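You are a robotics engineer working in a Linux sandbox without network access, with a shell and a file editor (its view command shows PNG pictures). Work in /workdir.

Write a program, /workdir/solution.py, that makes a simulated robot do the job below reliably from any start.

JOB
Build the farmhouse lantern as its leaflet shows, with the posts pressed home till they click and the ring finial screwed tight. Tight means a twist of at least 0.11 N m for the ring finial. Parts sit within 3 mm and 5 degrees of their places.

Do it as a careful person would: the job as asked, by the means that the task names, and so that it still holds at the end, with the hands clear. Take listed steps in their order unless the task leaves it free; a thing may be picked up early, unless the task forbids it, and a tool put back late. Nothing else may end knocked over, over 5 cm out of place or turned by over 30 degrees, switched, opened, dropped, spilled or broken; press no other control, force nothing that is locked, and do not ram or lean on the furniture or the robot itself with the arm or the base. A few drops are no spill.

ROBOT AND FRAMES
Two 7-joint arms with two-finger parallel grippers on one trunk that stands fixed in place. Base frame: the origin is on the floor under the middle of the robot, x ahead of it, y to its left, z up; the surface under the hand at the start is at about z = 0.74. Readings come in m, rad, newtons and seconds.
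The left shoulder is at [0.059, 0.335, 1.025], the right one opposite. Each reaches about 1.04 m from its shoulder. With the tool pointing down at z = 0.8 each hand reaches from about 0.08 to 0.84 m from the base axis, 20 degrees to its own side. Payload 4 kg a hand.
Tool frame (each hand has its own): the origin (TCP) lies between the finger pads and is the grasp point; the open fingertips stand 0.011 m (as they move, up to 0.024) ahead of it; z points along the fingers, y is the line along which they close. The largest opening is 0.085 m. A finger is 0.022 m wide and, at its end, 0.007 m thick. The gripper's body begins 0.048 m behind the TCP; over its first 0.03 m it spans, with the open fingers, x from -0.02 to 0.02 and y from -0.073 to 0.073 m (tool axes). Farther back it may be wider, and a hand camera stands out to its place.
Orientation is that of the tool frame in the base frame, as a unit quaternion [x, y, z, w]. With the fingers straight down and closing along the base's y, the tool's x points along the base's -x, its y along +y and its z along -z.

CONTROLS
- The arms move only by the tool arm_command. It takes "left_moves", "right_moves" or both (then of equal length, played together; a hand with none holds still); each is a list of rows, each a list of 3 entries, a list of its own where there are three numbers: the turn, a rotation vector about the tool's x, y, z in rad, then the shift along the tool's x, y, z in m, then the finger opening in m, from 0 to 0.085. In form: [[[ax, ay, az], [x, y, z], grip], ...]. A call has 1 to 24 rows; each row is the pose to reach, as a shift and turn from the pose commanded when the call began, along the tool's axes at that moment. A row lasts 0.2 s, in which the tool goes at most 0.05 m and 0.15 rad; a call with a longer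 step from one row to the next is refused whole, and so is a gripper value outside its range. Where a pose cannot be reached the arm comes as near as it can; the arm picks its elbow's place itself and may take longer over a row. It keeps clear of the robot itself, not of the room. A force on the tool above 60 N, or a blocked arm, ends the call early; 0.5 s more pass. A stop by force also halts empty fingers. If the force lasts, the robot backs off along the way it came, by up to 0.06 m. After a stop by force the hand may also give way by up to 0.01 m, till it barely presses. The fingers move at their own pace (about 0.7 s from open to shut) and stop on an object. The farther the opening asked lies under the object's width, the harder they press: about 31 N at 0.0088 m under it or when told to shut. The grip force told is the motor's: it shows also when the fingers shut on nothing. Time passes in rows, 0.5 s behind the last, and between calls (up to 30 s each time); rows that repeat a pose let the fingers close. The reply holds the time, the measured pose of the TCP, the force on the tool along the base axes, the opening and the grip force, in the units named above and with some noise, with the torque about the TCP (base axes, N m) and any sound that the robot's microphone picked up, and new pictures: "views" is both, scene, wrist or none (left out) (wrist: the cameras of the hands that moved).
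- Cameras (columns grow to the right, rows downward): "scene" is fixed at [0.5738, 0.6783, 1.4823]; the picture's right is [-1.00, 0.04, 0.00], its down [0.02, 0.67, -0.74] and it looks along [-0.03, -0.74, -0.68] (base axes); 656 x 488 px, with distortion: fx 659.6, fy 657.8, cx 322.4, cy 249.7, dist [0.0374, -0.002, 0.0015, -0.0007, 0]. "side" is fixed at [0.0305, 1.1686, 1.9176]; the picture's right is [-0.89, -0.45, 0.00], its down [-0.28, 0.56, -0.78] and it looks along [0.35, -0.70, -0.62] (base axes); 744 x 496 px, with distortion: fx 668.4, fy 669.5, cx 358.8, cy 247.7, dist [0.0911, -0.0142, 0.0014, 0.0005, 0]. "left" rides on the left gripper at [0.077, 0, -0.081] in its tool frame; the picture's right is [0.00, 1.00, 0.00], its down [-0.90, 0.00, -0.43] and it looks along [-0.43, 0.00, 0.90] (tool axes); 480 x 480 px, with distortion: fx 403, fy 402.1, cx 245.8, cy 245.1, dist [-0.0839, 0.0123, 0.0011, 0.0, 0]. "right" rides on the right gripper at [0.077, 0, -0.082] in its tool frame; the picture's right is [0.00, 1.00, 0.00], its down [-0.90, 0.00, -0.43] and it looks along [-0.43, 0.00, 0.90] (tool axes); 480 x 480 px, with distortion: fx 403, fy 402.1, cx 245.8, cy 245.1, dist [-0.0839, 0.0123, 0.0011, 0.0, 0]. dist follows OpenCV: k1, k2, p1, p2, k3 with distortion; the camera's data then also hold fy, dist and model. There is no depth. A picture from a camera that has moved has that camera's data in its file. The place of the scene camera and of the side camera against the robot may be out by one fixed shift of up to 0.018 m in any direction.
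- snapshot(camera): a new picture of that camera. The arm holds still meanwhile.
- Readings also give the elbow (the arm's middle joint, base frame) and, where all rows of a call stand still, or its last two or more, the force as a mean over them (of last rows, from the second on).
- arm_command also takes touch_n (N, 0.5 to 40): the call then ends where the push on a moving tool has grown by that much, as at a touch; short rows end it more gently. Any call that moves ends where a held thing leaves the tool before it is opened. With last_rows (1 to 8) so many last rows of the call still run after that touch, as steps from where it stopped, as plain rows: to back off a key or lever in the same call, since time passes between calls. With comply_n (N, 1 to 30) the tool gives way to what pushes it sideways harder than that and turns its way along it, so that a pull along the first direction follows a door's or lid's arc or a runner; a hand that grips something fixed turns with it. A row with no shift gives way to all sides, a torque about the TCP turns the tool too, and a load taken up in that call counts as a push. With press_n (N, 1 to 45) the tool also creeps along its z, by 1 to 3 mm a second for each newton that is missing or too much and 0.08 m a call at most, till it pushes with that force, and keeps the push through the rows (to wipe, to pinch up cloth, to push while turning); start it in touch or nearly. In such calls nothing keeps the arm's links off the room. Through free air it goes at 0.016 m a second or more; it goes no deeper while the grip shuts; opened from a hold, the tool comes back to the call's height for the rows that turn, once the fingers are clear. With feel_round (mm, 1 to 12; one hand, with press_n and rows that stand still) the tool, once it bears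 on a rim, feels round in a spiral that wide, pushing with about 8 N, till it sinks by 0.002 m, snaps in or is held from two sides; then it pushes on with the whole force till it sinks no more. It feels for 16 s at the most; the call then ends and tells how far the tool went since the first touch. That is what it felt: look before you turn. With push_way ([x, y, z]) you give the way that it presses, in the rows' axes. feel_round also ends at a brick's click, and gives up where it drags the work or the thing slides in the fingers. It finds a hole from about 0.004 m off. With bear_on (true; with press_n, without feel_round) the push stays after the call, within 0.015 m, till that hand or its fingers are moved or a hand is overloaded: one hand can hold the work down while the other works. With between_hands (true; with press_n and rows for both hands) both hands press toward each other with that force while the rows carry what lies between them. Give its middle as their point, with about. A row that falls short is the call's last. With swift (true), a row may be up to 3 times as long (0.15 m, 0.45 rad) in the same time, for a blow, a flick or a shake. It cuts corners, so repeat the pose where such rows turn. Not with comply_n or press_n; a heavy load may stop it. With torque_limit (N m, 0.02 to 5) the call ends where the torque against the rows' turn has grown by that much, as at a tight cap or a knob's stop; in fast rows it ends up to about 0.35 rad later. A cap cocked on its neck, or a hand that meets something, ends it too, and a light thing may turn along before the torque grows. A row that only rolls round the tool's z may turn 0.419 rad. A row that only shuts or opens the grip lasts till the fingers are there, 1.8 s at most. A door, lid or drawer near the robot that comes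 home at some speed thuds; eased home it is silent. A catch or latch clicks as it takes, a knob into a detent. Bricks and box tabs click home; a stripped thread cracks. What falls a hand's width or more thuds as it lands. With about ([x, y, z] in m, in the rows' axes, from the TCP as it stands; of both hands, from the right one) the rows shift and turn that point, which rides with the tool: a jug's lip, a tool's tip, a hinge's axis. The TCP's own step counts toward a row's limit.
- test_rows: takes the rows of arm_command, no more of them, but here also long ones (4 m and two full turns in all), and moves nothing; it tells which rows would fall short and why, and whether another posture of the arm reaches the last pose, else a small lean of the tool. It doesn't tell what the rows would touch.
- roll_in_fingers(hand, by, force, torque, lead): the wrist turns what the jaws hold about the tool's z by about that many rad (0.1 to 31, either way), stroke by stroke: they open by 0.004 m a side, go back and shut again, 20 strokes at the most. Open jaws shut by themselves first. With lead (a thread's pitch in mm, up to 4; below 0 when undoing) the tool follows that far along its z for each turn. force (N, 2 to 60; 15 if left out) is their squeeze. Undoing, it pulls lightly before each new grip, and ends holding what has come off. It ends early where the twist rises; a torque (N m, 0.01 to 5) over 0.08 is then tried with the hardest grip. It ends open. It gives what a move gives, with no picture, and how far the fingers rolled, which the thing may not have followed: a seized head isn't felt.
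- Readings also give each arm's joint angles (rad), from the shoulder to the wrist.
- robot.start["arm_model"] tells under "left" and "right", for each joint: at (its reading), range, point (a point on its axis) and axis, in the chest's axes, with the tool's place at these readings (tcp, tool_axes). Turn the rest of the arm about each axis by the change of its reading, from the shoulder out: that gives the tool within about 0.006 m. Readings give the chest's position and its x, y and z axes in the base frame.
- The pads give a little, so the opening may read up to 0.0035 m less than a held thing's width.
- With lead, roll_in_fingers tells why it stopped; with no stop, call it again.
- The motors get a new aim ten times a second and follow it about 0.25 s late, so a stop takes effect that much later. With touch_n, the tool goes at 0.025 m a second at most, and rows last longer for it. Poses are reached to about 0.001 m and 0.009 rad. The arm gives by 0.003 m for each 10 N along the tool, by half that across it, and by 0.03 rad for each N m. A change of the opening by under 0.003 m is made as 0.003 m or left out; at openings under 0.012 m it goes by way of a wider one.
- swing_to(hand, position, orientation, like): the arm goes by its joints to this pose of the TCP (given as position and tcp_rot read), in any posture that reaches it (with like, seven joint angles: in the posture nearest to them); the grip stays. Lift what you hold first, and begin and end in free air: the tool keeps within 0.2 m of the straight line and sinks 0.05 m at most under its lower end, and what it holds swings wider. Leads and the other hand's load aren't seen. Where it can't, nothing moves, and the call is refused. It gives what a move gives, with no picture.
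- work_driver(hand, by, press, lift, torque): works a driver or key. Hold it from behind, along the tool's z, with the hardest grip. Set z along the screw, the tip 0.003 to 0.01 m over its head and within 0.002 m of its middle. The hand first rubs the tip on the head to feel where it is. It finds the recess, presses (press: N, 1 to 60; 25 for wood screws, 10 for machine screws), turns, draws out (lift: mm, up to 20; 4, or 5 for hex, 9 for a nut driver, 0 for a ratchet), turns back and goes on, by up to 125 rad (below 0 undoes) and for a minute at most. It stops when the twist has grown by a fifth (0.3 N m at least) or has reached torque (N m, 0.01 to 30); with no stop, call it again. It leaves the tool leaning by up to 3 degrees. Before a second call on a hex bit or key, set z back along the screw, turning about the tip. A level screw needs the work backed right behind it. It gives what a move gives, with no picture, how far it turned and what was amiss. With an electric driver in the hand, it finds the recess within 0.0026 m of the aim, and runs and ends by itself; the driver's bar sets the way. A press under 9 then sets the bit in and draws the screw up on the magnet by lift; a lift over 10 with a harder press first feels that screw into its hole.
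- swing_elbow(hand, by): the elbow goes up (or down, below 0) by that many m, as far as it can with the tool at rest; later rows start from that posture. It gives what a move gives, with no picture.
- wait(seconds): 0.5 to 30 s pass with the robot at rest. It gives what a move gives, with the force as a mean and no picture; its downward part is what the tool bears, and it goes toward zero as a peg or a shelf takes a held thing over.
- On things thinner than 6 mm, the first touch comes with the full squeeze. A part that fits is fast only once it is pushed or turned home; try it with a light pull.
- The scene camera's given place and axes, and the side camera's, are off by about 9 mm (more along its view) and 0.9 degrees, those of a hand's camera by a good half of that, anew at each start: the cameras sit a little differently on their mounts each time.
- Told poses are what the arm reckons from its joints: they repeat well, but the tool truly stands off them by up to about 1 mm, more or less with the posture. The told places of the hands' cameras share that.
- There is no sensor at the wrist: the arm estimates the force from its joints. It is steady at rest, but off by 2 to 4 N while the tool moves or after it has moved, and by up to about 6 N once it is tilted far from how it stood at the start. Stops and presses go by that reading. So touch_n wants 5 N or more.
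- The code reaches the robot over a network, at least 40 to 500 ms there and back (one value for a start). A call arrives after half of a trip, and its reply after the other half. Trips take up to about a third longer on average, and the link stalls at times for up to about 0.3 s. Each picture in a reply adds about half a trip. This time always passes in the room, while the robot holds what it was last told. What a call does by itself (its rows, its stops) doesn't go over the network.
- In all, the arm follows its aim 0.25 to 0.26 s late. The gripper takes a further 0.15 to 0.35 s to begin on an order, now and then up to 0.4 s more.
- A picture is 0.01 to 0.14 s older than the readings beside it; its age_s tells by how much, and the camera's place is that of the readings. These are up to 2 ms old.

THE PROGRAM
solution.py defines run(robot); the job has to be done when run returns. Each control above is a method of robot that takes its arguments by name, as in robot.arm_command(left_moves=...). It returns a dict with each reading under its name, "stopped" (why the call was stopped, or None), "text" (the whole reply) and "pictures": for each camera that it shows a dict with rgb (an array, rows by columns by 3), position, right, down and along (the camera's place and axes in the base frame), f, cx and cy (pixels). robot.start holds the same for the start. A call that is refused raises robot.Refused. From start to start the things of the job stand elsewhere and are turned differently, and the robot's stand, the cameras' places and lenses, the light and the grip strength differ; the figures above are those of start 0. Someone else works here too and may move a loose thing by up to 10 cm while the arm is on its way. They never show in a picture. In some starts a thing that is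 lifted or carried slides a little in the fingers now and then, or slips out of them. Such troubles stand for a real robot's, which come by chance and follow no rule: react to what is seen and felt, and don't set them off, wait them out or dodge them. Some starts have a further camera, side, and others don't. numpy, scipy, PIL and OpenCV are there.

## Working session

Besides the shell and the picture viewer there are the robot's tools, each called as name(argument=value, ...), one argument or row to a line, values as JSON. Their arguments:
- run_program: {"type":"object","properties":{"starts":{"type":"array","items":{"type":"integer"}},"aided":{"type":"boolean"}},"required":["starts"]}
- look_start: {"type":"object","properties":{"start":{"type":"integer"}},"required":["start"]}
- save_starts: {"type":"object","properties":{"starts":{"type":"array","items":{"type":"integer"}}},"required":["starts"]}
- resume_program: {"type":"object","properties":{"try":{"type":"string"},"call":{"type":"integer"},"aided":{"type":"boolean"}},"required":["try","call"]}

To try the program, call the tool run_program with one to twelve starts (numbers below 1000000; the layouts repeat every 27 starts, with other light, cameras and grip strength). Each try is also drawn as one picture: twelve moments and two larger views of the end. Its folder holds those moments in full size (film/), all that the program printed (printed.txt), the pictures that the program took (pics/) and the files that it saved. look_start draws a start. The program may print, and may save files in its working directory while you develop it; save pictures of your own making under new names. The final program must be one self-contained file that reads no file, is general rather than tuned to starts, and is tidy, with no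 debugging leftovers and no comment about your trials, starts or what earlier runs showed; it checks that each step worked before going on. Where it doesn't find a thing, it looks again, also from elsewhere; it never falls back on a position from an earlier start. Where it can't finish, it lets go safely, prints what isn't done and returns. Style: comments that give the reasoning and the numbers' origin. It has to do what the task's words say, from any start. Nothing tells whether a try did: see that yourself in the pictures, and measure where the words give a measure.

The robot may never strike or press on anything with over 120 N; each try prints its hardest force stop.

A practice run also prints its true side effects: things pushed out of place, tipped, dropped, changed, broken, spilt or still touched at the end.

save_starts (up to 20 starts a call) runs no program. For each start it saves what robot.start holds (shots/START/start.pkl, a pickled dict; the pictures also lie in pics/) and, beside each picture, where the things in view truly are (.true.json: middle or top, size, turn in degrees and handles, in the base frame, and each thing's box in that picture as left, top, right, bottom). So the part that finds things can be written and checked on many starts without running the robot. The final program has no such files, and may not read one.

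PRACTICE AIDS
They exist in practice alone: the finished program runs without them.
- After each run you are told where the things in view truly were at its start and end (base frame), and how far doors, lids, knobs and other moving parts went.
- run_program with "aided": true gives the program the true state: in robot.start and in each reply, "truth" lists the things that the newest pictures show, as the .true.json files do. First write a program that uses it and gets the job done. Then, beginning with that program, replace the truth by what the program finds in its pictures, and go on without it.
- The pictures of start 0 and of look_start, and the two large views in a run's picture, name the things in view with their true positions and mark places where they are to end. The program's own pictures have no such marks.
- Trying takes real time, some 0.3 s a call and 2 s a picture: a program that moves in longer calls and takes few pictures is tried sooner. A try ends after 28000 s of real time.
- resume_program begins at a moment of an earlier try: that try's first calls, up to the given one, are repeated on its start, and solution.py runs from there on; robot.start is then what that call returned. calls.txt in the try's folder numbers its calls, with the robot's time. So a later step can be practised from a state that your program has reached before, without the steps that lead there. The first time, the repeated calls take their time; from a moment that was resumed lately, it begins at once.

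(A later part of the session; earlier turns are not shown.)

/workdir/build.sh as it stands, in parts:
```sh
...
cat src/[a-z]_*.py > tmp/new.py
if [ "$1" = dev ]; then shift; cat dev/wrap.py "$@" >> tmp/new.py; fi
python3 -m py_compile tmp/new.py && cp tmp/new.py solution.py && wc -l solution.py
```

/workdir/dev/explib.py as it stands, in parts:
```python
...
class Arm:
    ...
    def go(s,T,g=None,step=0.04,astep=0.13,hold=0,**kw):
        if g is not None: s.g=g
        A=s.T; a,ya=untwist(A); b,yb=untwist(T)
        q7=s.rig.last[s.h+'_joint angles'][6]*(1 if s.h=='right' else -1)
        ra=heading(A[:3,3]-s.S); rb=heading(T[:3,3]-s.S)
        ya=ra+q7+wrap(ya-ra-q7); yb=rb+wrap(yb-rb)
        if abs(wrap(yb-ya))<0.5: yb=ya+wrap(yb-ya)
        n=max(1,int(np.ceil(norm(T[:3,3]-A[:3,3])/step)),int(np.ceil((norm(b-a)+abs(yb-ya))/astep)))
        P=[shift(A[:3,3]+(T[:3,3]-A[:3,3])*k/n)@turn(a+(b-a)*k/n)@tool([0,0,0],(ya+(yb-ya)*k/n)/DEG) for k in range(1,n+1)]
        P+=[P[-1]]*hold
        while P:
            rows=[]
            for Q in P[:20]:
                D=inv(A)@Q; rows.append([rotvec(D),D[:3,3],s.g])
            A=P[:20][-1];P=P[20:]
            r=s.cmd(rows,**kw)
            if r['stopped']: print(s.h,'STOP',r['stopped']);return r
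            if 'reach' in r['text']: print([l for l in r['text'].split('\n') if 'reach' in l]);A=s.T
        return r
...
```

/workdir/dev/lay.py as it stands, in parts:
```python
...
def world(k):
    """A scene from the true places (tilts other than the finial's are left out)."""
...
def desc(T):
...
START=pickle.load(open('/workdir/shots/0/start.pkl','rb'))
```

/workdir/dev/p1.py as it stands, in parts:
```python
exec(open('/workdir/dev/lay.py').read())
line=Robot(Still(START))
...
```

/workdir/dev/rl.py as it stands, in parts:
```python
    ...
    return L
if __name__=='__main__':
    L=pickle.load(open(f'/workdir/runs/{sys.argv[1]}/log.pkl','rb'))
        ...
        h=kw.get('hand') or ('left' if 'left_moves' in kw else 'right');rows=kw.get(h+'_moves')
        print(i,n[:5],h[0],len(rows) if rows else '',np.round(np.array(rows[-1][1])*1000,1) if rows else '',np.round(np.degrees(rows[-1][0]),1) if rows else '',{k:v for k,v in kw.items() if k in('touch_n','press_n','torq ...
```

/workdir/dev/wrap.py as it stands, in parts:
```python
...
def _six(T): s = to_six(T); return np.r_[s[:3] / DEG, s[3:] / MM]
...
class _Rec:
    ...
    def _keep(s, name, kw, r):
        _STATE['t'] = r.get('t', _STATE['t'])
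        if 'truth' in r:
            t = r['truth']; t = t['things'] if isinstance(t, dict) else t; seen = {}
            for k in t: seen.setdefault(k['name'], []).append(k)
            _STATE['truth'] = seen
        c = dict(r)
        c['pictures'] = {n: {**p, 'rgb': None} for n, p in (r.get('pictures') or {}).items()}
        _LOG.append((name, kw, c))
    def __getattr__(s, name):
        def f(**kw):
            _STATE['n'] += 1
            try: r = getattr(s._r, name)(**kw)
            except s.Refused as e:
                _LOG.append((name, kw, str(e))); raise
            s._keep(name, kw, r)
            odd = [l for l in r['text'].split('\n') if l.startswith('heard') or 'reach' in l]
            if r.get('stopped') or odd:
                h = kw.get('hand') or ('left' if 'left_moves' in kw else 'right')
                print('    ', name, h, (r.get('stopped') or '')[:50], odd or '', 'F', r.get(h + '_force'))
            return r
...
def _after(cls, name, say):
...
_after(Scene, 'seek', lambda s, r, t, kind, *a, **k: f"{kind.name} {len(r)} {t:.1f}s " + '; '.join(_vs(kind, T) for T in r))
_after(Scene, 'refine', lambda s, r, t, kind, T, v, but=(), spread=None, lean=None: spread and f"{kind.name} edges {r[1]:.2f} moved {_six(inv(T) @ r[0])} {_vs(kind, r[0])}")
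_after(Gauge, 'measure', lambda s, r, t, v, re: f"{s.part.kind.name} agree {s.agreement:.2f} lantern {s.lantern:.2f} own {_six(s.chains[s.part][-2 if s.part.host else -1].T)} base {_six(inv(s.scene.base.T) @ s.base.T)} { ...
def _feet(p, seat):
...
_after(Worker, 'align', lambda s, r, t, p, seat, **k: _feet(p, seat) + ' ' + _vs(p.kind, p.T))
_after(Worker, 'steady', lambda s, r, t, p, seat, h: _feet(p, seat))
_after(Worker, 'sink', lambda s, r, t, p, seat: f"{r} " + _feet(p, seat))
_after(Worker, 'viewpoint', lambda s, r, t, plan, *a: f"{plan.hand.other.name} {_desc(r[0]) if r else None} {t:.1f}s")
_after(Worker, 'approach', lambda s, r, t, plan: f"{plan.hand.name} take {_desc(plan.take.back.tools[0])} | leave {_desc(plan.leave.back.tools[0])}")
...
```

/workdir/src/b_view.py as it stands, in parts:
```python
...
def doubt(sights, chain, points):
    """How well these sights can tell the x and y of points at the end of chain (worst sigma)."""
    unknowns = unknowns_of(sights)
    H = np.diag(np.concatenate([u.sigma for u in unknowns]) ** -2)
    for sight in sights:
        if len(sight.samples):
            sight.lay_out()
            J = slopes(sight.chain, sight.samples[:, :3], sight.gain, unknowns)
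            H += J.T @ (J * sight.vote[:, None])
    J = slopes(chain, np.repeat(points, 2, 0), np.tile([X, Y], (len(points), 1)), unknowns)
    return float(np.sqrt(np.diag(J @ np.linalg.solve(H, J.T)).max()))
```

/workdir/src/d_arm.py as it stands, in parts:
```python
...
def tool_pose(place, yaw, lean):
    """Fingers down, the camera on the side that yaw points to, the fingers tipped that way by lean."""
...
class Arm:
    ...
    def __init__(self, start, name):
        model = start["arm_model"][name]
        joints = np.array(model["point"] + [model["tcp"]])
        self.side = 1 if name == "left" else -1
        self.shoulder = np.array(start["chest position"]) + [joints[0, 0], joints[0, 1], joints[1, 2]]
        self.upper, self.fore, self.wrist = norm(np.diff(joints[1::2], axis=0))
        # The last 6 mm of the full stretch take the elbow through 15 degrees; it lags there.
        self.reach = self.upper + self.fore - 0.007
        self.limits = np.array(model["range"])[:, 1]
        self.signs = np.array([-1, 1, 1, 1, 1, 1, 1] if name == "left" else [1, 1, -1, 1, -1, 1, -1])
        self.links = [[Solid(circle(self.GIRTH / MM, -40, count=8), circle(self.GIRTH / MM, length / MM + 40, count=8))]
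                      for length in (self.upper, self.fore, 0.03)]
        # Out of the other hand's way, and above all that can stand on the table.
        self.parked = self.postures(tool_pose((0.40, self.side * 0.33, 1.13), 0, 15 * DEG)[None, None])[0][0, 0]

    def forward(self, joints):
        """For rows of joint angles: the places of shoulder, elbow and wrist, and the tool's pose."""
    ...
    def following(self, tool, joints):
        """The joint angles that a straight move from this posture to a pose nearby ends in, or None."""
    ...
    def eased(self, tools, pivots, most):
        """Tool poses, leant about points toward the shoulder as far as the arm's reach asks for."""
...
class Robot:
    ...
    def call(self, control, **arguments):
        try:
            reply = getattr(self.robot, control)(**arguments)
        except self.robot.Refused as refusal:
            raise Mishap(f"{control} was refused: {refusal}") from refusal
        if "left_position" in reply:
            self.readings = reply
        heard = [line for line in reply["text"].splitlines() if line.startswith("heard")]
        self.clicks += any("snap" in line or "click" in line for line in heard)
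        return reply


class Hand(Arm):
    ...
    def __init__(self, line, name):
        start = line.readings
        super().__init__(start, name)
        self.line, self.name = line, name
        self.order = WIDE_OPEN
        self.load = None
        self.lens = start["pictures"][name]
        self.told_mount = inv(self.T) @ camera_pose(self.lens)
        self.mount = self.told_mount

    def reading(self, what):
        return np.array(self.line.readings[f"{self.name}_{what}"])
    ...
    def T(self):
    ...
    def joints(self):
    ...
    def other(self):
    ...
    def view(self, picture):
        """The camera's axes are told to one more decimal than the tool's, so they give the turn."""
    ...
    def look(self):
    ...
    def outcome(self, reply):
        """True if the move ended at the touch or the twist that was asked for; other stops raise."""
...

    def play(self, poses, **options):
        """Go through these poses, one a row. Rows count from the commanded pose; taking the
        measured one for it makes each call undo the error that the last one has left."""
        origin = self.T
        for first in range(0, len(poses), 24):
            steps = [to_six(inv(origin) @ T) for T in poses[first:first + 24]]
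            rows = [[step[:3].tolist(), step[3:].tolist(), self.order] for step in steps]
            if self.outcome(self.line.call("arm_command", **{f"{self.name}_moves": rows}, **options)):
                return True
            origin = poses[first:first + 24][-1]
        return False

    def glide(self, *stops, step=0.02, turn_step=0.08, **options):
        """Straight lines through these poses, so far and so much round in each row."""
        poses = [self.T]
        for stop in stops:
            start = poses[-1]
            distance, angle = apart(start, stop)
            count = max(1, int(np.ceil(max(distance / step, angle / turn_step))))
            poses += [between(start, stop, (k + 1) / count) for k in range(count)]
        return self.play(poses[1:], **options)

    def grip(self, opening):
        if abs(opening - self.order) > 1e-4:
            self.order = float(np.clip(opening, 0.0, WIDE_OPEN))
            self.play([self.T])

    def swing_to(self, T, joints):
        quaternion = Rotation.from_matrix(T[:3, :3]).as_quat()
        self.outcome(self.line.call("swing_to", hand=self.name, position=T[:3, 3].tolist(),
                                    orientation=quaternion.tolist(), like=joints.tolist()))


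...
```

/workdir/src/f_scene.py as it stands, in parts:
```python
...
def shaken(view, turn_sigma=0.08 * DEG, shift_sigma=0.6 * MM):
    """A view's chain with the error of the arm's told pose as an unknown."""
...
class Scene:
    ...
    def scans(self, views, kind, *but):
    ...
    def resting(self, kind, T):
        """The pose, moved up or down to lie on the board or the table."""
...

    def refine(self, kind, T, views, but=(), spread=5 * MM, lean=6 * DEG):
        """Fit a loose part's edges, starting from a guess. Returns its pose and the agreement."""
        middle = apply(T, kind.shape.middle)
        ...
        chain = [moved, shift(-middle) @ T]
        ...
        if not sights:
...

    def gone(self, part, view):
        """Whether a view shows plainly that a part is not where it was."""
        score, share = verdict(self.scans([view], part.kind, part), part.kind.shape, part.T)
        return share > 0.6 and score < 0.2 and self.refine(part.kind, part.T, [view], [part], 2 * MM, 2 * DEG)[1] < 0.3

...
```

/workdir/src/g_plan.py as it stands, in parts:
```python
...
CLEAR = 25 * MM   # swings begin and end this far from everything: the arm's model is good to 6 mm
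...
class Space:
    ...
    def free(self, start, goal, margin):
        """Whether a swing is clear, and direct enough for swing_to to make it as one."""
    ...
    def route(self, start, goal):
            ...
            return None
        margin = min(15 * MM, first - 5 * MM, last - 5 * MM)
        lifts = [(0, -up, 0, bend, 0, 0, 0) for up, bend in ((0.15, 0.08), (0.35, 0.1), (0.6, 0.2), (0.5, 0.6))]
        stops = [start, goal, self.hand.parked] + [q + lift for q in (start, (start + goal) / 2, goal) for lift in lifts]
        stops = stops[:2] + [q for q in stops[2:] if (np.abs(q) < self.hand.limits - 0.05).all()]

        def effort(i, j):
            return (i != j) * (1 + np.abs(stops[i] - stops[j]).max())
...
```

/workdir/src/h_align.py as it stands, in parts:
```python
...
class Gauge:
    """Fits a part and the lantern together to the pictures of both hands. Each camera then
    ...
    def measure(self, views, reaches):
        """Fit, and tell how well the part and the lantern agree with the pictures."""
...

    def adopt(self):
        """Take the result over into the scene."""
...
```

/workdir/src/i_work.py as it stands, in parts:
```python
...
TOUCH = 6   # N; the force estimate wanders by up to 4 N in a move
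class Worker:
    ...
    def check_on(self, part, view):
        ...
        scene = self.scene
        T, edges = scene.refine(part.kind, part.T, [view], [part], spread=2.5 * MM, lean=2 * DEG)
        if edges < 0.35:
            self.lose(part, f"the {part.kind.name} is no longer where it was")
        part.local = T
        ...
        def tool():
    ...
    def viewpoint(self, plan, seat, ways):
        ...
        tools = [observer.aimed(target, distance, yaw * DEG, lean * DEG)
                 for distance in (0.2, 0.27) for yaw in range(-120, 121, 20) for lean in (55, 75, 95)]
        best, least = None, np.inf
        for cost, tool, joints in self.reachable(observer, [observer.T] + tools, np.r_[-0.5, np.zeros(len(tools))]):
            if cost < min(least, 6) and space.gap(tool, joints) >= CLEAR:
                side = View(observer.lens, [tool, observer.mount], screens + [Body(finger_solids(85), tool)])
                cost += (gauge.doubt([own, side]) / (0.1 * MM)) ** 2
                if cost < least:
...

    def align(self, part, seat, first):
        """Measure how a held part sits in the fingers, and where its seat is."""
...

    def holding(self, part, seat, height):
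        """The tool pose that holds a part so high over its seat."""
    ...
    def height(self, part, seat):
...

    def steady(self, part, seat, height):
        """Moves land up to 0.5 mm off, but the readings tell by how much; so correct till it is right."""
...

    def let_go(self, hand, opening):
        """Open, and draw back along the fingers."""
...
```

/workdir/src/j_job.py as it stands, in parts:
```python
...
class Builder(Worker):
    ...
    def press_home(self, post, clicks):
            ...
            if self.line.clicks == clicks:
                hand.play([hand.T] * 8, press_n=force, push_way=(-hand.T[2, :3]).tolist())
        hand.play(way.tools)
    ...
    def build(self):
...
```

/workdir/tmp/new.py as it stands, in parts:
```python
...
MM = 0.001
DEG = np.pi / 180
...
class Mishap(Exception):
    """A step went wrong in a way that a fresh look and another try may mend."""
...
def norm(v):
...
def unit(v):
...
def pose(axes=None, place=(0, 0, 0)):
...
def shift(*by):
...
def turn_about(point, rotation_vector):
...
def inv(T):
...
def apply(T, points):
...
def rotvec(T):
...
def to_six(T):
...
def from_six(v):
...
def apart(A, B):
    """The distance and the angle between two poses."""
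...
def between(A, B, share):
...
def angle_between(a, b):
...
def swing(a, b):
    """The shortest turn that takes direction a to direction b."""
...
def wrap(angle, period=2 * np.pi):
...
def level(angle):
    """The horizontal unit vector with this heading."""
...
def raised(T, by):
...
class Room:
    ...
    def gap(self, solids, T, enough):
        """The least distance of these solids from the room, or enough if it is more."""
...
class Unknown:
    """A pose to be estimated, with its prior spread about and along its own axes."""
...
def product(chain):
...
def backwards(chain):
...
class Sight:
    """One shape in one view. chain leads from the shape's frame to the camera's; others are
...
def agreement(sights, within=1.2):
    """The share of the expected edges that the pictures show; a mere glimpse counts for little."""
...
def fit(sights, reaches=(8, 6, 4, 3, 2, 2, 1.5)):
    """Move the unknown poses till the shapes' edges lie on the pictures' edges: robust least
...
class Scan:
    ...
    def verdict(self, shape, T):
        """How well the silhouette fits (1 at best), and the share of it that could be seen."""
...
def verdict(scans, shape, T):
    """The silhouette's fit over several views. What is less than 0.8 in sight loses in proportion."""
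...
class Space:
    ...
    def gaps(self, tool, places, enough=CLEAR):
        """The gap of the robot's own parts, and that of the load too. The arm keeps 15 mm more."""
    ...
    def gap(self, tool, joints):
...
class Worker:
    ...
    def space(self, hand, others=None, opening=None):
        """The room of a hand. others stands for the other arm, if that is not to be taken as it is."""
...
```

```bash
cd /workdir; cut -c1-300 runs/019_start21/log.txt | sed 's/^\[[0-9]* [0-9]*s\] //; s/  */ /g; s/\[ /[/g; s/ \]/]/g; s/ F \[.*//' | awk 'NR<=39 || NR>=62'
```

```text
zero cmd [0. 0. 0.] err [-0.4 0.2 0.] rot [0.11 0.22 0.01] foot [-0.88 0.46 -0.12] q [69 53 35 52 80 21 39]
zero cmd [0. 0. 0.] err [-0.4 0.2 0.] rot [0.11 0.22 0.01] foot [-0.88 0.46 -0.12] q [69 53 35 52 80 21 39]
zero cmd [0. 0. 0.] err [-0.4 0.2 -0.1] rot [0.11 0.22 0.01] foot [-0.88 0.46 -0.22] q [69 53 35 52 80 21 39]
hold8 cmd [0. 0. 0.] err [-0.4 0.2 -0.1] rot [0.11 0.22 0.01] foot [-0.88 0.46 -0.22] q [69 53 35 52 80 21 39]
step cmd [0.25 0. 0.] err [-0.65 0.2 -0.1] rot [0.11 0.22 0.01] foot [-1.13 0.46 -0.22] q [69 53 35 52 80 21 39]
step cmd [0.5 0. 0.] err [0.2 0.1 -0.5] rot [0.11 0.22 0.01] foot [-0.28 0.36 -0.62] q [68 57 35 45 80 25 41]
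step cmd [0.75 0. 0.] err [-0.15 0.1 -0.5] rot [0.11 0.22 0.01] foot [-0.63 0.36 -0.62] q [69 57 35 45 80 23 41]
step cmd [1. 0. 0.] err [-0.4 0.1 -0.5] rot [0.11 0.22 0.01] foot [-0.88 0.36 -0.62] q [69 57 35 45 80 23 41]
step cmd [1.25 0. 0.] err [-0.55 0.1 -0.5] rot [0.11 0.22 0.01] foot [-1.03 0.36 -0.62] q [69 57 35 45 80 23 41]
step cmd [1. 0. 0.] err [-0.3 0.1 -0.5] rot [0.11 0.22 0.01] foot [-0.78 0.36 -0.62] q [69 57 35 45 80 23 41]
step cmd [0.75 0. 0.] err [-0.05 0.1 -0.5] rot [0.11 0.22 0.01] foot [-0.53 0.36 -0.62] q [69 57 35 45 80 23 41]
step cmd [0.5 0. 0.] err [0.1 0.1 -0.5] rot [0.11 0.22 0.01] foot [-0.38 0.36 -0.62] q [69 57 35 45 80 23 41]
step cmd [0.25 0. 0.] err [0.45 0.1 -0.5] rot [0.11 0.22 0.01] foot [-0.03 0.36 -0.62] q [69 57 35 45 80 23 41]
step cmd [0. 0. 0.] err [-0.1 0.2 -0.3] rot [0.11 0.22 0.01] foot [-0.58 0.46 -0.42] q [69 53 35 52 80 19 39]
step cmd [0. 0.25 0.] err [-0.1 -0.05 -0.2] rot [0.11 0.22 0.01] foot [-0.58 0.21 -0.32] q [69 53 35 52 80 21 39]
step cmd [0. 0.5 0.] err [-0.1 -0.3 -0.3] rot [0.11 0.22 0.01] foot [-0.58 -0.04 -0.42] q [69 53 35 52 80 21 39]
step cmd [0. 0.75 0.] err [-0.1 -0.55 -0.3] rot [0.11 0.22 0.01] foot [-0.58 -0.29 -0.42] q [69 53 35 52 80 21 39]
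step cmd [0. 1. 0.] err [0. 0.7 -0.3] rot [0. 0.22 -0.] foot [-0.48 0.7 -0.42] q [68 52 35 54 80 19 41]
step cmd [0. 1.25 0.] err [-0.1 0.25 -0.2] rot [0.11 0.22 0.01] foot [-0.58 0.51 -0.32] q [68 52 35 54 80 19 41]
step cmd [0. 1. 0.] err [-0.1 0.5 -0.3] rot [0.11 0.22 0.01] foot [-0.58 0.76 -0.42] q [68 52 35 54 80 19 41]
step cmd [0. 0.75 0.] err [-0.1 0.75 -0.3] rot [0.11 0.22 0.01] foot [-0.58 1.01 -0.42] q [68 52 35 54 80 19 41]
step cmd [0. 0.5 0.] err [-0.3 -0.3 -0.1] rot [0.11 0.22 0.01] foot [-0.78 -0.04 -0.22] q [69 53 35 52 80 21 39]
step cmd [0. 0.25 0.] err [-0.2 0.05 -0.3] rot [0.11 0.22 0.01] foot [-0.68 0.31 -0.42] q [69 53 35 52 80 21 39]
step cmd [0. 0. 0.] err [-0.2 0.3 -0.2] rot [0.11 0.22 0.01] foot [-0.68 0.56 -0.32] q [69 53 35 52 80 21 39]
up cmd [0. 0. 10.] err [0.3 0.5 0.1] rot [0.11 0.22 0.01] foot [-0.18 0.76 -0.02] q [68 55 37 16 79 56 44]
down cmd [0. 0. 0.] err [0.1 0. 0.5] rot [0.11 0.22 0.01] foot [-0.38 0.26 0.38] q [69 53 37 49 80 23 41]
up cmd [0. 0. 10.] err [-0.1 0. 0.1] rot [0. 0.22 -0.] foot [-0.58 0. -0.02] q [69 52 37 21 79 53 43]
down cmd [0. 0. 0.] err [-0.1 0.5 0.] rot [0.11 0.22 0.01] foot [-0.58 0.76 -0.12] q [69 53 37 50 80 21 41]
up cmd [0. 0. 10.] err [-0.1 0.3 0.1] rot [0. 0.22 -0.] foot [-0.58 0.3 -0.02] q [69 52 37 21 79 53 43]
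down cmd [0. 0. 0.] err [0.1 0.6 0.] rot [0.11 0.22 0.01] foot [-0.38 0.86 -0.12] q [69 53 37 50 80 23 41]
1mm cmd [0. 0. -1.] err [0. 0.3 -0.1] rot [0.11 0.22 0.01] foot [-0.48 0.56 -0.22] q [69 53 37 54 80 18 41]
1mm cmd [0. 0. -2.] err [-0.1 0.2 0.] rot [0.11 0.22 0.01] foot [-0.58 0.46 -0.12] q [69 53 37 56 80 16 39]
1mm cmd [0. 0. -3.] err [-0.1 0.4 -0.2] rot [0.11 0.22 0.01] foot [-0.58 0.66 -0.32] q [69 53 37 59 80 12 39]
1mm cmd [0. 0. -4.] err [0. 0.5 -0.3] rot [0.11 0.22 0.01] foot [-0.48 0.76 -0.42] q [69 53 37 63 80 9 39]
1mm cmd [0. 0. -5.] err [-0.3 0.6 -0.3] rot [0.11 0.22 0.01] foot [-0.78 0.86 -0.42] q [69 53 37 66 80 6 39]
1mm cmd [0. 0. -6.] err [0.6 -0.3 -0.7] rot [0.11 0.33 0.01] foot [-0.13 -0.04 -0.88] q [69 59 37 63 80 6 39]
30mm cmd [0. 0. -36.] err [-0.3 -0.1 0.4] rot [0.11 0.22 0.01] foot [-0.78 0.16 0.28] q [71 64 37 45 82 18 31]
hold8 cmd [0. 0. -36.] err [-0.2 -0.1 0.5] rot [0.11 0.22 0.01] foot [-0.68 0.16 0.38] q [71 64 37 43 82 18 31]
wait [-0.2 -0.1 0.5]
step cmd [0. 0.25 0.] err [-0.4 -0.05 -0.2] rot [0.1 0.06 0.14] foot [-0.51 0.19 -0.23] q [63 39 58 85 46 22 61]
step cmd [0. 0. 0.] err [-0.4 0.2 -0.1] rot [0.1 0.06 0.14] foot [-0.51 0.44 -0.13] q [63 39 58 85 46 22 61]
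up cmd [0. 0. 10.] err [0.6 0.1 0.1] rot [0.14 -0.09 0.15] foot [0.84 0.43 0.08] q [63 36 58 58 48 51 60]
down cmd [0. 0. 0.] err [0.5 0.1 0.1] rot [0.1 0.06 0.14] foot [0.39 0.34 0.07] q [63 41 56 81 48 23 61]
up cmd [0. 0. 10.] err [0.4 0.3 -0.1] rot [0.14 -0.09 0.15] foot [0.64 0.63 -0.12] q [63 34 56 62 48 50 60]
down cmd [0. 0. 0.] err [0.3 0.1 0.3] rot [0.1 0.06 0.14] foot [0.19 0.34 0.27] q [61 41 56 83 48 23 61]
up cmd [0. 0. 10.] err [0.4 0.1 0.3] rot [0.14 -0.09 0.15] foot [0.64 0.43 0.28] q [61 34 55 60 49 50 58]
down cmd [0. 0. 0.] err [0.2 0.1 -0.7] rot [0.1 0.06 0.14] foot [0.09 0.34 -0.73] q [61 41 55 85 49 22 60]
1mm cmd [0. 0. -1.] err [0.2 0.1 -0.2] rot [0.14 -0.09 0.15] foot [0.44 0.43 -0.22] q [61 41 55 86 49 18 60]
1mm cmd [0. 0. -2.] err [0.2 0.3 -0.1] rot [0.1 0.06 0.14] foot [0.09 0.54 -0.13] q [61 43 55 88 49 16 60]
1mm cmd [0. 0. -3.] err [0.2 0.2 -0.4] rot [0.1 0.06 0.14] foot [0.09 0.44 -0.43] q [61 43 55 90 49 13 60]
1mm cmd [0. 0. -4.] err [0.2 -0.1 -0.2] rot [0.14 -0.09 0.15] foot [0.44 0.23 -0.22] q [61 43 53 93 49 10 60]
1mm cmd [0. 0. -5.] err [0.1 0.1 -0.4] rot [0.14 -0.09 0.15] foot [0.34 0.43 -0.42] q [61 45 53 95 49 6 60]
1mm cmd [0. 0. -6.] err [0. 0.1 0.5] rot [0.1 0.06 0.14] foot [-0.11 0.34 0.47] q [61 45 53 95 49 6 60]
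30mm cmd [0. 0. -36.] err [0.2 -0.4 -0.6] rot [0.15 0.16 0.14] foot [-0.13 -0.03 -0.66] q [77 67 81 58 32 22 77]
hold8 cmd [0. 0. -36.] err [0.2 -0.4 -0.1] rot [0.1 0.06 0.14] foot [0.09 -0.16 -0.13] q [77 67 81 58 32 22 77]
wait [0.2 -0.4 -0.1]
near 0.1 [-0.24 -0.02 -0.02 0.26 -0.38 -0.67] model gap 0.06503149861441274 ["right joints allow a turn about the tool's z of: [3.142, -3.316]"]
near 0.1 [0.31 0.08 0.14 -0.18 0.41 0.78] model gap 0.0520939677042913 ["right joints allow a turn about the tool's z of: [3.142, -3.491]"]
near 0.1 [-0.23 -0.13 0.09 -0.69 -0.09 -0.83] model gap 0.032789361574667344 ["right joints allow a turn about the tool's z of: [2.967, -3.491]"]
near 0.07 [0.36 0.08 -0.44 0.28 0.23 0.35] model gap 0.021354657330133205 ["right joints allow a turn about the tool's z of: [2.967, -3.665]"]
near 0.05 [0.33 -0.03 0.14 0.4 0.14 -0.13] model gap 0.00872575291227181 ["right joints allow a turn about the tool's z of: [2.967, -3.665]"]
near 0.04 [-0.21 -0.25 0.09 -0.03 -0.41 0.4] model gap 0.003116732354668455 ["right joints allow a turn about the tool's z of: [2.967, -3.665]"]
```

```bash
cd /workdir; python3 - <<'E'
p='src/d_arm.py'; s=open(p).read()
a=s.index('    def play(self'); b=s.index('    def glide(self')
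s=s[:a]+'''    def play(self, poses, **options):
        """Go through these poses, one a row. True if that ended at a touch or a twist asked for."""
        for first in range(0, len(poses), 24):
            these = poses[first:first + 24]
            steps = [to_six(inv(self.aim) @ T) for T in these]
            rows = [[step[:3].tolist(), step[3:].tolist(), self.order] for step in steps]
            reply = self.line.call("arm_command", **{f"{self.name}_moves": rows}, **options)
            self.note_aim(None if reply["stopped"] or "press_n" in options else these[-1], norm(steps[-1][3:]) > 1 * MM)
            if self.outcome(reply):
                return True
        return False

    def note_aim(self, asked, moved=True):
        """Rows count from the commanded pose, which isn't told. The joints move in steps of 0.1
        degrees, so each move lands about 0.4 mm off it by chance. Undoing the last such error
        would only add it to the next; the mean over several moves tells the commanded pose."""
        distance, angle = (np.inf, np.inf) if asked is None else apart(asked, self.T)
        if distance > 2 * MM or angle > 0.6 * DEG:
            self.aim, self.landings = self.T, 1
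        else:
            self.landings = min(self.landings + moved, 6)
            self.aim = between(asked, self.T, moved / self.landings)

'''+s[b:]
s=s.replace("        poses = [self.T]\n","        poses = [self.aim]\n").replace("            self.play([self.T])","            self.play([self.aim])")
s=s.replace('''        self.outcome(self.line.call("swing_to", hand=self.name, position=T[:3, 3].tolist(),
                                    orientation=quaternion.tolist(), like=joints.tolist()))
''','''        reply = self.line.call("swing_to", hand=self.name, position=T[:3, 3].tolist(), orientation=quaternion.tolist(), like=joints.tolist())
        self.note_aim(None)
        self.outcome(reply)
''')
s=s.replace('''        self.mount = self.told_mount
''','''        self.mount = self.told_mount
        self.note_aim(None)
''')
open(p,'w').write(s)

p='src/f_scene.py'; s=open(p).read()
a=s.index('    def refine(self'); b=s.index('    def gone(self')
s=s[:a]+'''    def fitting(self, kind, T, views, others, spread, lean):
        """Fit a loose part's edges, starting from a guess. Returns its pose and the agreement."""
        middle = apply(T, kind.shape.middle)
        moved = Unknown(shift(middle), [lean, lean, 10 * DEG], [spread, spread, 0.7 * MM + lean * 0.02])
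        chain = [moved, shift(-middle) @ T]
        sights = [Sight(view, kind.shape, backwards(shaken(view)) + chain, others) for view in views]
        sights = [sight for sight in sights if len(sight.samples) > 10]
        if not sights:
            return T, 0.0
        first = np.clip(max(1.2 * spread * s.view.focal[0] / norm(s.view.T[:3, 3] - middle) for s in sights), 4, 20)
        fit(sights, np.geomspace(first, 1.5, 8))
        return product(chain), agreement(sights, 1.5)

    def refine(self, kind, T, views, but=(), spread=5 * MM):
        """The best fit near a guess. Most parts lie flat, so a fit that is free to tilt has to be
        clearly better. Edges that run side by side can trap a fit, so a poor one starts anew."""
        others, middle = self.others(*but), apply(T, kind.shape.middle)
        best = self.fitting(kind, T, views, others, spread, spread * 1.2 * DEG / MM)
        down = min((rest[2, :3] for rest in kind.rests), key=lambda up: angle_between(T[:3, :3] @ up, Z))
        flat = self.resting(kind, turn_about(middle, rotvec(swing(T[:3, :3] @ down, Z))) @ T)
        if apart(flat, T)[1] < 12 * DEG and abs(apply(flat, kind.shape.middle) - middle)[2] < 8 * MM:
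            bonus = 0.06
            for step in ((0, 0, 0), X, -X, Y, -Y):
                again = self.fitting(kind, shift(np.multiply(step, 4 * MM)) @ flat, views, others, min(spread, 3 * MM), 0.2 * DEG)
                if again[1] + bonus > best[1]:
                    best, bonus = again, -0.02
                if best[1] > 0.85:
                    break
        return best

'''+s[b:]
s=s.replace("self.refine(part.kind, part.T, [view], [part], 2 * MM, 2 * DEG)[1] < 0.3","self.fitting(part.kind, part.T, [view], self.others(part), 2 * MM, 2 * DEG)[1] < 0.35")
open(p,'w').write(s)

p='src/i_work.py'; s=open(p).read()
s=s.replace("spread=2.5 * MM, lean=2 * DEG)","spread=2.5 * MM)")
s=s.replace("        if edges < 0.35:\n","        if edges < 0.55 and verdict(scene.scans([view], part.kind, part), part.kind.shape, T)[0] < 0.4:\n")
a=s.index('    def align(self'); b=s.index('    def holding(self')
s=s[:a]+'''    def align(self, part, seat):
        """Measure how a held part sits in the fingers, and where its seat is."""
        hand = part.host
        views = [hand.look(), hand.other.look()]

        def gauge(local, reach):
            chain = [views[0].chain[0], Unknown(np.eye(4), *self.SLIP), local]
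            return Gauge(self.scene, seat, part, chain).measure(views, np.geomspace(reach, 1.5, 7))

        best = gauge(part.local, 7)
        if best.lantern < 0.45:
            self.scene.base_in_doubt = True
            raise Mishap("the lantern is no longer where it was")
        # Long edges look the same after a slide along them, so try the slides one by one.
        for local in best.slides(views):
            best = max(best, gauge(local, 5), key=lambda gauge: gauge.agreement)
        if best.agreement < 0.3:
            raise Mishap(f"the {part.kind.name} isn't in the fingers as it was")
        best.adopt()

'''+s[b:]
a=s.index('    def steady(self'); b=s.index('    def let_go(self')
s=s[:a]+'''    def lower(self, part, seat, start, end, step, aside=(0, 0, 0)):
        """Move a held part down along its seat's axis. True if it touched something."""
        heights = np.linspace(start, end, max(int(abs(start - end) / step + 0.9), 1) + 1)[1:]
        return part.host.play([shift(aside) @ self.holding(part, seat, h) for h in heights], touch_n=TOUCH)

    def sink(self, part, seat, aside):
        """Lower a part from just over the rim till it touches. True if that was at the seat."""
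        kind = part.kind
        stops = np.array([kind.entry + 2 * MM, kind.entry - 3 * MM, 3 * MM, -4 * MM])
        stops = np.maximum(stops, kind.early) if kind.early else stops
        for start, end, step in zip(stops, stops[1:], (1 * MM, 5 * MM, 1 * MM)):
            if start > end and self.lower(part, seat, start, end, step, aside * (start > kind.entry)):
                break
        return self.height(part, seat) < kind.early + 2.4 * MM

    def insert(self, part, seat):
        """Each entry meets the rim with its own chance error, so a second one from a hair to the
        side mostly goes in where the first didn't."""
        hand, over = part.host, part.kind.entry + 4 * MM
        self.align(part, seat)
        hand.glide(self.holding(part, seat, self.height(part, seat)), step=5 * MM)
        stops = np.linspace(self.height(part, seat), over, 4)
        for start, end in zip(stops, stops[1:]):
            if self.lower(part, seat, start, end, 5 * MM):
                raise Mishap(f"the {part.kind.name} met something over its seat")
        for attempt in range(8):
            if attempt % 2 == 0:
                self.align(part, seat)
            aside = 0.15 * MM * attempt * level(2.4 * attempt)
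            hand.glide(shift(aside) @ self.holding(part, seat, over - 2 * MM), step=2 * MM)
            if self.sink(part, seat, aside):
                return
            self.lower(part, seat, self.height(part, seat), over, 5 * MM)
        raise Mishap(f"the {part.kind.name} doesn't go in")

'''+s[b:]
open(p,'w').write(s)

p='src/h_align.py'; s=open(p).read()
s=s.replace('''    def adopt(self):''','''    def slides(self, views):
        """Poses in the hand, after a slide between the pads, that fit better than their neighbours."""
        tool, *grip = self.chains[self.part]
        local, down = product(grip), unit(-tool[2, :3] * [1, 0, 1])
        slid = Unknown(np.eye(4), 1, 1)
        self.chains[self.part] = [tool, slid, local]
        sights = self.sights(views, [self.part])[self.part]
        self.chains[self.part] = [tool, *grip]
        steps, scores = np.arange(-8, 36) * MM, []
        for step in steps:
            slid.T = shift(step * down)
            scores.append(agreement(sights, 1.5))
        best = steps[np.argmax(scores)]
        return [shift(best * down) @ local] if abs(best) > 1.5 * MM else []

    def adopt(self):''')
open(p,'w').write(s)
p='src/j_job.py'; s=open(p).read()
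s=s.replace("hand.play([hand.T] * 8","hand.play([hand.aim] * 8")
open(p,'w').write(s)
p='dev/wrap.py'; s=open(p).read()
s=s.replace("but=(), spread=None, lean=None: spread and f\"{kind.name} edges {r[1]:.2f} moved","but=(), spread=None: spread and f\"{kind.name} edges {r[1]:.2f} colour {np.round(verdict(s.scans(v, kind, *but), kind.shape, r[0]), 2)} moved")
s=s.replace("_after(Worker, 'steady', lambda s, r, t, p, seat, h: _feet(p, seat))\n","").replace("lambda s, r, t, p, seat: f\"{r} \"","lambda s, r, t, p, seat, a: f\"{r} \"")
s=s.replace("_after(Worker, 'viewpoint'","_after(Gauge, 'slides', lambda s, r, t, v: r and f\"{_six(r[0] @ inv(s.part.local))} {t:.1f}s\")\n_after(Worker, 'viewpoint'")
open(p,'w').write(s)
E
cat > dev/mock.py <<'E'
exec(open('/workdir/dev/lay.py').read())
import copy,traceback
class Mock:
    """Kinematics only."""
    class Refused(Exception): pass
    def __init__(s):
        s.start=START;s.state={k:v for k,v in START.items() if k!='pictures'};s.t=0;s.swings=0;s.width={}
    def bind(s,W): s.W=W;s.H={h.name:h for h in W.hands};s.cmd={n:h.T for n,h in s.H.items()}
    def put(s,n,T,q):
        s.cmd[n]=T;s.state=dict(s.state);s.state.update({n+'_position':T[:3,3].copy(),n+'_tcp_rot':Rotation.from_matrix(T[:3,:3]).as_quat(),n+'_joint angles':q,'text':'','stopped':None})
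    def swing_to(s,hand,position,orientation,like):
        s.t+=2+2*np.abs(np.array(like)-s.H[hand].joints).max();s.swings+=1
        s.put(hand,pose(Rotation.from_quat(orientation).as_matrix(),position),np.array(like));return s.state
    def arm_command(s,**kw):
        n='left' if 'left_moves' in kw else 'right';rows=kw[n+'_moves'];h=s.H[n];q=h.joints;T0=T=s.cmd[n];s.t+=0.6+0.2*len(rows)
        for r,p,g in rows:
            N=T0@from_six(np.r_[r,p]);d,a=apart(T,N);T=N
            if d>0.05 or a>(0.419 if norm(np.array(r)[:2])<1e-3 else 0.15): print('   ROW TOO LONG',d,a,[f.name for f in traceback.extract_stack()[-5:-1]])
            f=h.following(T,q)
            if f is None: s.short=getattr(s,'short',0)+1;s.where=[f.name for f in traceback.extract_stack()[-5:-1]]
            else: q=f
        s.put(n,T,q);s.state[n+'_opening']=max(g,s.width.get(n,0))
        if 'press_n' in kw: s.state['text']='heard: snap'
        return s.state
def mocked(k):
    M=Mock();W=Builder(M);M.bind(W);W.scene=world(k);W.survey=lambda:None;W.M=M
    W.check_on=lambda part,view:M.width.__setitem__(W.plan.hand.name,W.plan.grasp.width)
    W.align=lambda *a,**k:None
    for h in W.hands:
        h.look=lambda:None
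        h.swing_to(h.forward(h.parked)[1][0],h.parked)
    def sink(part,seat,aside):
        W.lower(part,seat,W.height(part,seat),part.kind.early,5*MM);M.width.clear();return True
    def confirm(part,seat,hand): part.host,part.local=W.scene.base,inv(W.scene.base.T)@seat.T
    W.sink=sink;W.confirm=confirm;W.search=lambda *a:None;W.TRIES=1
    return W
if __name__=='__main__':
    import builtins
    verbose=len(sys.argv)>2
    def print(*a):
        if verbose or not str(a[0]).startswith('done'): builtins.print(*a)
    for k in eval(sys.argv[1]):
        W=mocked(k);t=time.time();old=W.viewpoint
        def vp(plan,seat,ways):
            t=time.time();r=old(plan,seat,ways)
            if verbose or r is None and len(ways)<4: print('   view',seat.kind.name,plan.hand.name,desc(plan.leave.back.tools[0]),'|',r and desc(r[0]),r and np.round(apply(r[0]@plan.hand.other.mount,[0,0,0])-seat.T[:3,3],2),round(time.time()-t,1))
            return r
        W.viewpoint=vp
        try: W.build()
        except Unfinished as e: print('UNFINISHED',e)
        print('layout',k,'t',round(W.M.t),'swings',W.M.swings,'short rows',getattr(W.M,'short',0),getattr(W.M,'where',''),'cpu',round(time.time()-t))
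E
python3 dev/mock.py "[0]" v
```

```text
done: finding the parts
   view candle holder right lean 0 camyaw 30 | lean 15 camyaw -0 [-0.21  0.39  0.47] 0.0
   view candle holder right lean 0 camyaw 30 | lean 15 camyaw -0 [-0.21  0.39  0.47] 0.0
done: candle holder
   view wreath right lean 0 camyaw -0 | lean 75 camyaw -20 [-0.14  0.05  0.15] 0.1
   view wreath right lean 0 camyaw -0 | lean 75 camyaw -20 [-0.14  0.05  0.15] 0.1
done: wreath
   view candle right lean 14 camyaw 30 | None None 0.0
   view candle right lean 14 camyaw 30 | lean 15 camyaw -0 [-0.21  0.39  0.46] 0.0
done: candle
   view post left lean 14 camyaw -0 | lean 75 camyaw 20 [-0.19 -0.07  0.18] 0.1
done: post 1
done: pressing post 1 home
   view post left lean 30 camyaw 0 | lean 75 camyaw 40 [-0.16 -0.13  0.18] 0.1
done: post 2
done: pressing post 2 home
   view post left lean 0 camyaw -0 | lean 75 camyaw 40 [-0.05 -0.24  0.18] 0.2
done: post 3
done: pressing post 3 home
   view post left lean 14 camyaw -0 | lean 75 camyaw 40 [-0.12 -0.1   0.13] 0.2
done: post 4
done: pressing post 4 home
   view panel right lean 30 camyaw 90 | lean 15 camyaw -0 [-0.26  0.39  0.45] 0.1
panel 1: the right hand has no clear way
UNFINISHED panel 1
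layout 0 t 345 swings 42 short rows 0  cpu 8
```

```bash
cd /workdir; cat > dev/m2.py <<'E'
import sys;sys.argv=['x'];__name__='m'
exec(open('/workdir/dev/mock.py').read())
W=mocked(0)
try: W.build()
except Unfinished: pass
p=W.plan;h=p.hand;sp=W.space(h)
print(h.joints,p.leave.up.joints,sp.gap(h.T,h.joints),sp.gap(p.leave.up.tools[-1],p.leave.up.joints),W.space(h,[]).gap(h.T,h.joints),W.space(h,[]).gap(p.leave.up.tools[-1],p.leave.up.joints))
print(h.forward(h.joints)[0],h.other.forward(h.other.joints)[0],h.other.T[:3,3])
E
python3 dev/m2.py | tail -12
```

```text
done: pressing post 2 home
done: post 3
done: pressing post 3 home
done: post 4
done: pressing post 4 home
panel 1: the right hand has no clear way
[ 0.69   1.015 -0.     0.716 -0.447  1.101  1.023] [ 0.158  0.982 -0.     0.301 -0.526  1.721  1.293] 0.025 0.025 0.025 0.025
[[[ 0.06  -0.33   1.025]
  [ 0.336 -0.102  1.247]
  [ 0.575  0.095  1.197]]] [[[0.06  0.33  1.025]
  [0.006 0.33  1.442]
  [0.32  0.33  1.429]]] [0.4  0.33 1.13]
```

```bash
cd /workdir; python3 - <<'E'
p='src/g_plan.py'; s=open(p).read()
a=s.index('        lifts = [(0, -up'); b=s.index('        def effort(i, j)')
s=s[:a]+'''        ends = np.array([start, (start + goal) / 2, goal])
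        lifts = [(0, -up, 0, bend, 0, 0, 0) for up, bend in ((0.15, 0.08), (0.35, 0.1), (0.6, 0.2), (0.5, 0.6))]
        chance = np.random.default_rng(0).normal((0, -0.3, 0, 0.2, 0, 0, 0), (0.2, 0.15, 0.1, 0.2, 0.2, 0.3, 0.2), (8, 7))
        vias = [self.hand.parked, *(ends[:, None] + np.vstack([lifts, chance])).reshape(-1, 7)]
        for q, tool in zip(ends, self.hand.forward(ends)[1]):
            vias += [self.hand.following(self.hand.eased(raised(tool, up), tool[:3, 3] + up * Z, 30 * DEG), q) for up in (0.06, 0.12, 0.2)]
        stops = [start, goal] + [q for q in vias if q is not None and (np.abs(q) < self.hand.limits - 0.05).all() and q[3] > 0.25
                                 and self.gap(self.hand.forward(q)[1][0], q) >= CLEAR]

'''+s[b:]
s=s.replace('''        margin = min(15 * MM, first - 5 * MM, last - 5 * MM)
''','''        margin = min(15 * MM, first - 5 * MM, last - 5 * MM)
        if self.free(start, goal, margin):
            return [goal]
''')
open(p,'w').write(s)
p='src/d_arm.py'; s=open(p).read()
s=s.replace("tool_pose((0.40, self.side * 0.33, 1.13), 0, 15 * DEG)","tool_pose((0.36, self.side * 0.41, 1.1), self.side * 15 * DEG, 10 * DEG)")
open(p,'w').write(s)
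p='src/i_work.py'; s=open(p).read()
s=s.replace("for distance in (0.2, 0.27) for yaw in range(-120, 121, 20) for lean in (55, 75, 95)]","for distance in (0.2, 0.27, 0.35) for yaw in range(-120, 121, 20) for lean in (55, 75, 95)]")
s=s.replace("cost += (gauge.doubt([own, side]) / (0.1 * MM)) ** 2","cost += gauge.doubt([own, side]) / (0.03 * MM)")
s=s.replace("if cost < min(least, 6) and","if cost < min(least - 2, 6) and")
open(p,'w').write(s)
p='src/b_view.py'; s=open(p).read()
s=s.replace('''    """How well these sights can tell the x and y of points at the end of chain (worst sigma)."""''','''    """How well these sights can tell points at the end of chain (worst sigma; z counts by half)."""''')
s=s.replace("np.repeat(points, 2, 0), np.tile([X, Y], (len(points), 1))","np.repeat(points, 3, 0), np.tile([X, Y, Z / 2], (len(points), 1))")
open(p,'w').write(s)
p='dev/mock.py'; s=open(p).read()
s=s.replace("round(time.time()-t,1))\n            return r","round(time.time()-t,1),'doubts',np.round(np.percentile(D or [0],[0,50,100])*1000,2),len(D));D.clear()\n            return r")
s=s.replace("    for k in eval(sys.argv[1]):","    D=[];_d=Gauge.doubt\n    def dd(s,v): D.append(_d(s,v));return D[-1]\n    Gauge.doubt=dd\n    for k in eval(sys.argv[1]):")
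open(p,'w').write(s)
E
python3 dev/mock.py "[0]" v | grep -v done
```

```text
   view candle holder right lean 0 camyaw 30 | lean 10 camyaw 15 [-0.24  0.49  0.43] 0.1 doubts [0.08 0.09 0.1 ] 4
   view candle holder right lean 0 camyaw 30 | lean 10 camyaw 15 [-0.24  0.49  0.43] 0.1 doubts [0.08 0.09 0.1 ] 4
   view wreath right lean 0 camyaw -0 | lean 75 camyaw -20 [-0.14  0.05  0.15] 0.2 doubts [0.11 0.14 0.63] 9
   view wreath right lean 0 camyaw -0 | lean 75 camyaw -20 [-0.14  0.05  0.15] 0.2 doubts [0.11 0.14 0.63] 9
   view candle right lean 14 camyaw 30 | lean 55 camyaw -20 [-0.16  0.06  0.33] 0.1 doubts [0.2  0.22 0.24] 5
   view post left lean 14 camyaw -0 | lean 75 camyaw 20 [-0.19 -0.07  0.18] 0.2 doubts [0.14 0.15 0.16] 8
   view post left lean 30 camyaw 0 | lean 75 camyaw 40 [-0.16 -0.13  0.18] 0.2 doubts [0.18 0.21 0.21] 5
   view post left lean 0 camyaw -0 | lean 55 camyaw 40 [-0.1  -0.09  0.24] 0.4 doubts [0.12 0.13 0.16] 11
   view post left lean 14 camyaw -0 | lean 75 camyaw 40 [-0.12 -0.1   0.13] 0.4 doubts [0.13 0.14 0.16] 9
   view panel right lean 30 camyaw 90 | lean 10 camyaw 15 [-0.29  0.49  0.42] 0.1 doubts [5.55 5.55 5.55] 1
panel 1: the right hand has no clear way
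UNFINISHED panel 1
layout 0 t 318 swings 42 short rows 0  cpu 9
```

```bash
cd /workdir; cat >> dev/m2.py <<'E'
a,b=h.joints,p.leave.up.joints
pl,tools=h.forward(np.linspace(a,b,12))
for P,T in zip(pl,tools): print(T[:3,3],np.round(np.array(sp.gaps(T,P,0.2))*1000))
def why(a,b):
    pl,tools=h.forward(np.linspace(a,b,30));return np.round(min(sp.gaps(T,P,0.2)[1] for P,T in zip(pl,tools))*1000),sp.free(a,b,0.015)
for l in [(0, -up, 0, bend, 0, 0, 0) for up, bend in ((0.15, 0.08), (0.35, 0.1), (0.6, 0.2), (0.5, 0.6))]:
    print(l,why(a,a+l),why(a+l,b+l),why(b+l,b),why(a+l,b))
E
python3 dev/m2.py | tail -16
```

```text
[0.575 0.25  0.929] [27. 11.]
[0.596 0.226 0.943] [23. 23.]
[0.615 0.2   0.957] [15. 15.]
[0.633 0.174 0.971] [22. -0.]
[0.649 0.146 0.985] [50. 10.]
[0.664 0.117 0.999] [69. 38.]
[0.676 0.087 1.013] [90. 48.]
[0.687 0.057 1.027] [90. 20.]
[0.695 0.026 1.041] [84.  6.]
[ 0.702 -0.006  1.054] [91.  9.]
[ 0.707 -0.038  1.068] [118.  22.]
[ 0.71  -0.071  1.081] [118.  13.]
(0, -0.15, 0, 0.08, 0, 0, 0) (np.float64(11.0), False) (np.float64(12.0), False) (np.float64(13.0), False) (np.float64(6.0), False)
(0, -0.35, 0, 0.1, 0, 0, 0) (np.float64(11.0), False) (np.float64(46.0), True) (np.float64(13.0), False) (np.float64(13.0), False)
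(0, -0.6, 0, 0.2, 0, 0, 0) (np.float64(11.0), False) (np.float64(85.0), True) (np.float64(13.0), False) (np.float64(13.0), False)
(0, -0.5, 0, 0.6, 0, 0, 0) (np.float64(11.0), False) (np.float64(91.0), True) (np.float64(13.0), False) (np.float64(13.0), False)
```

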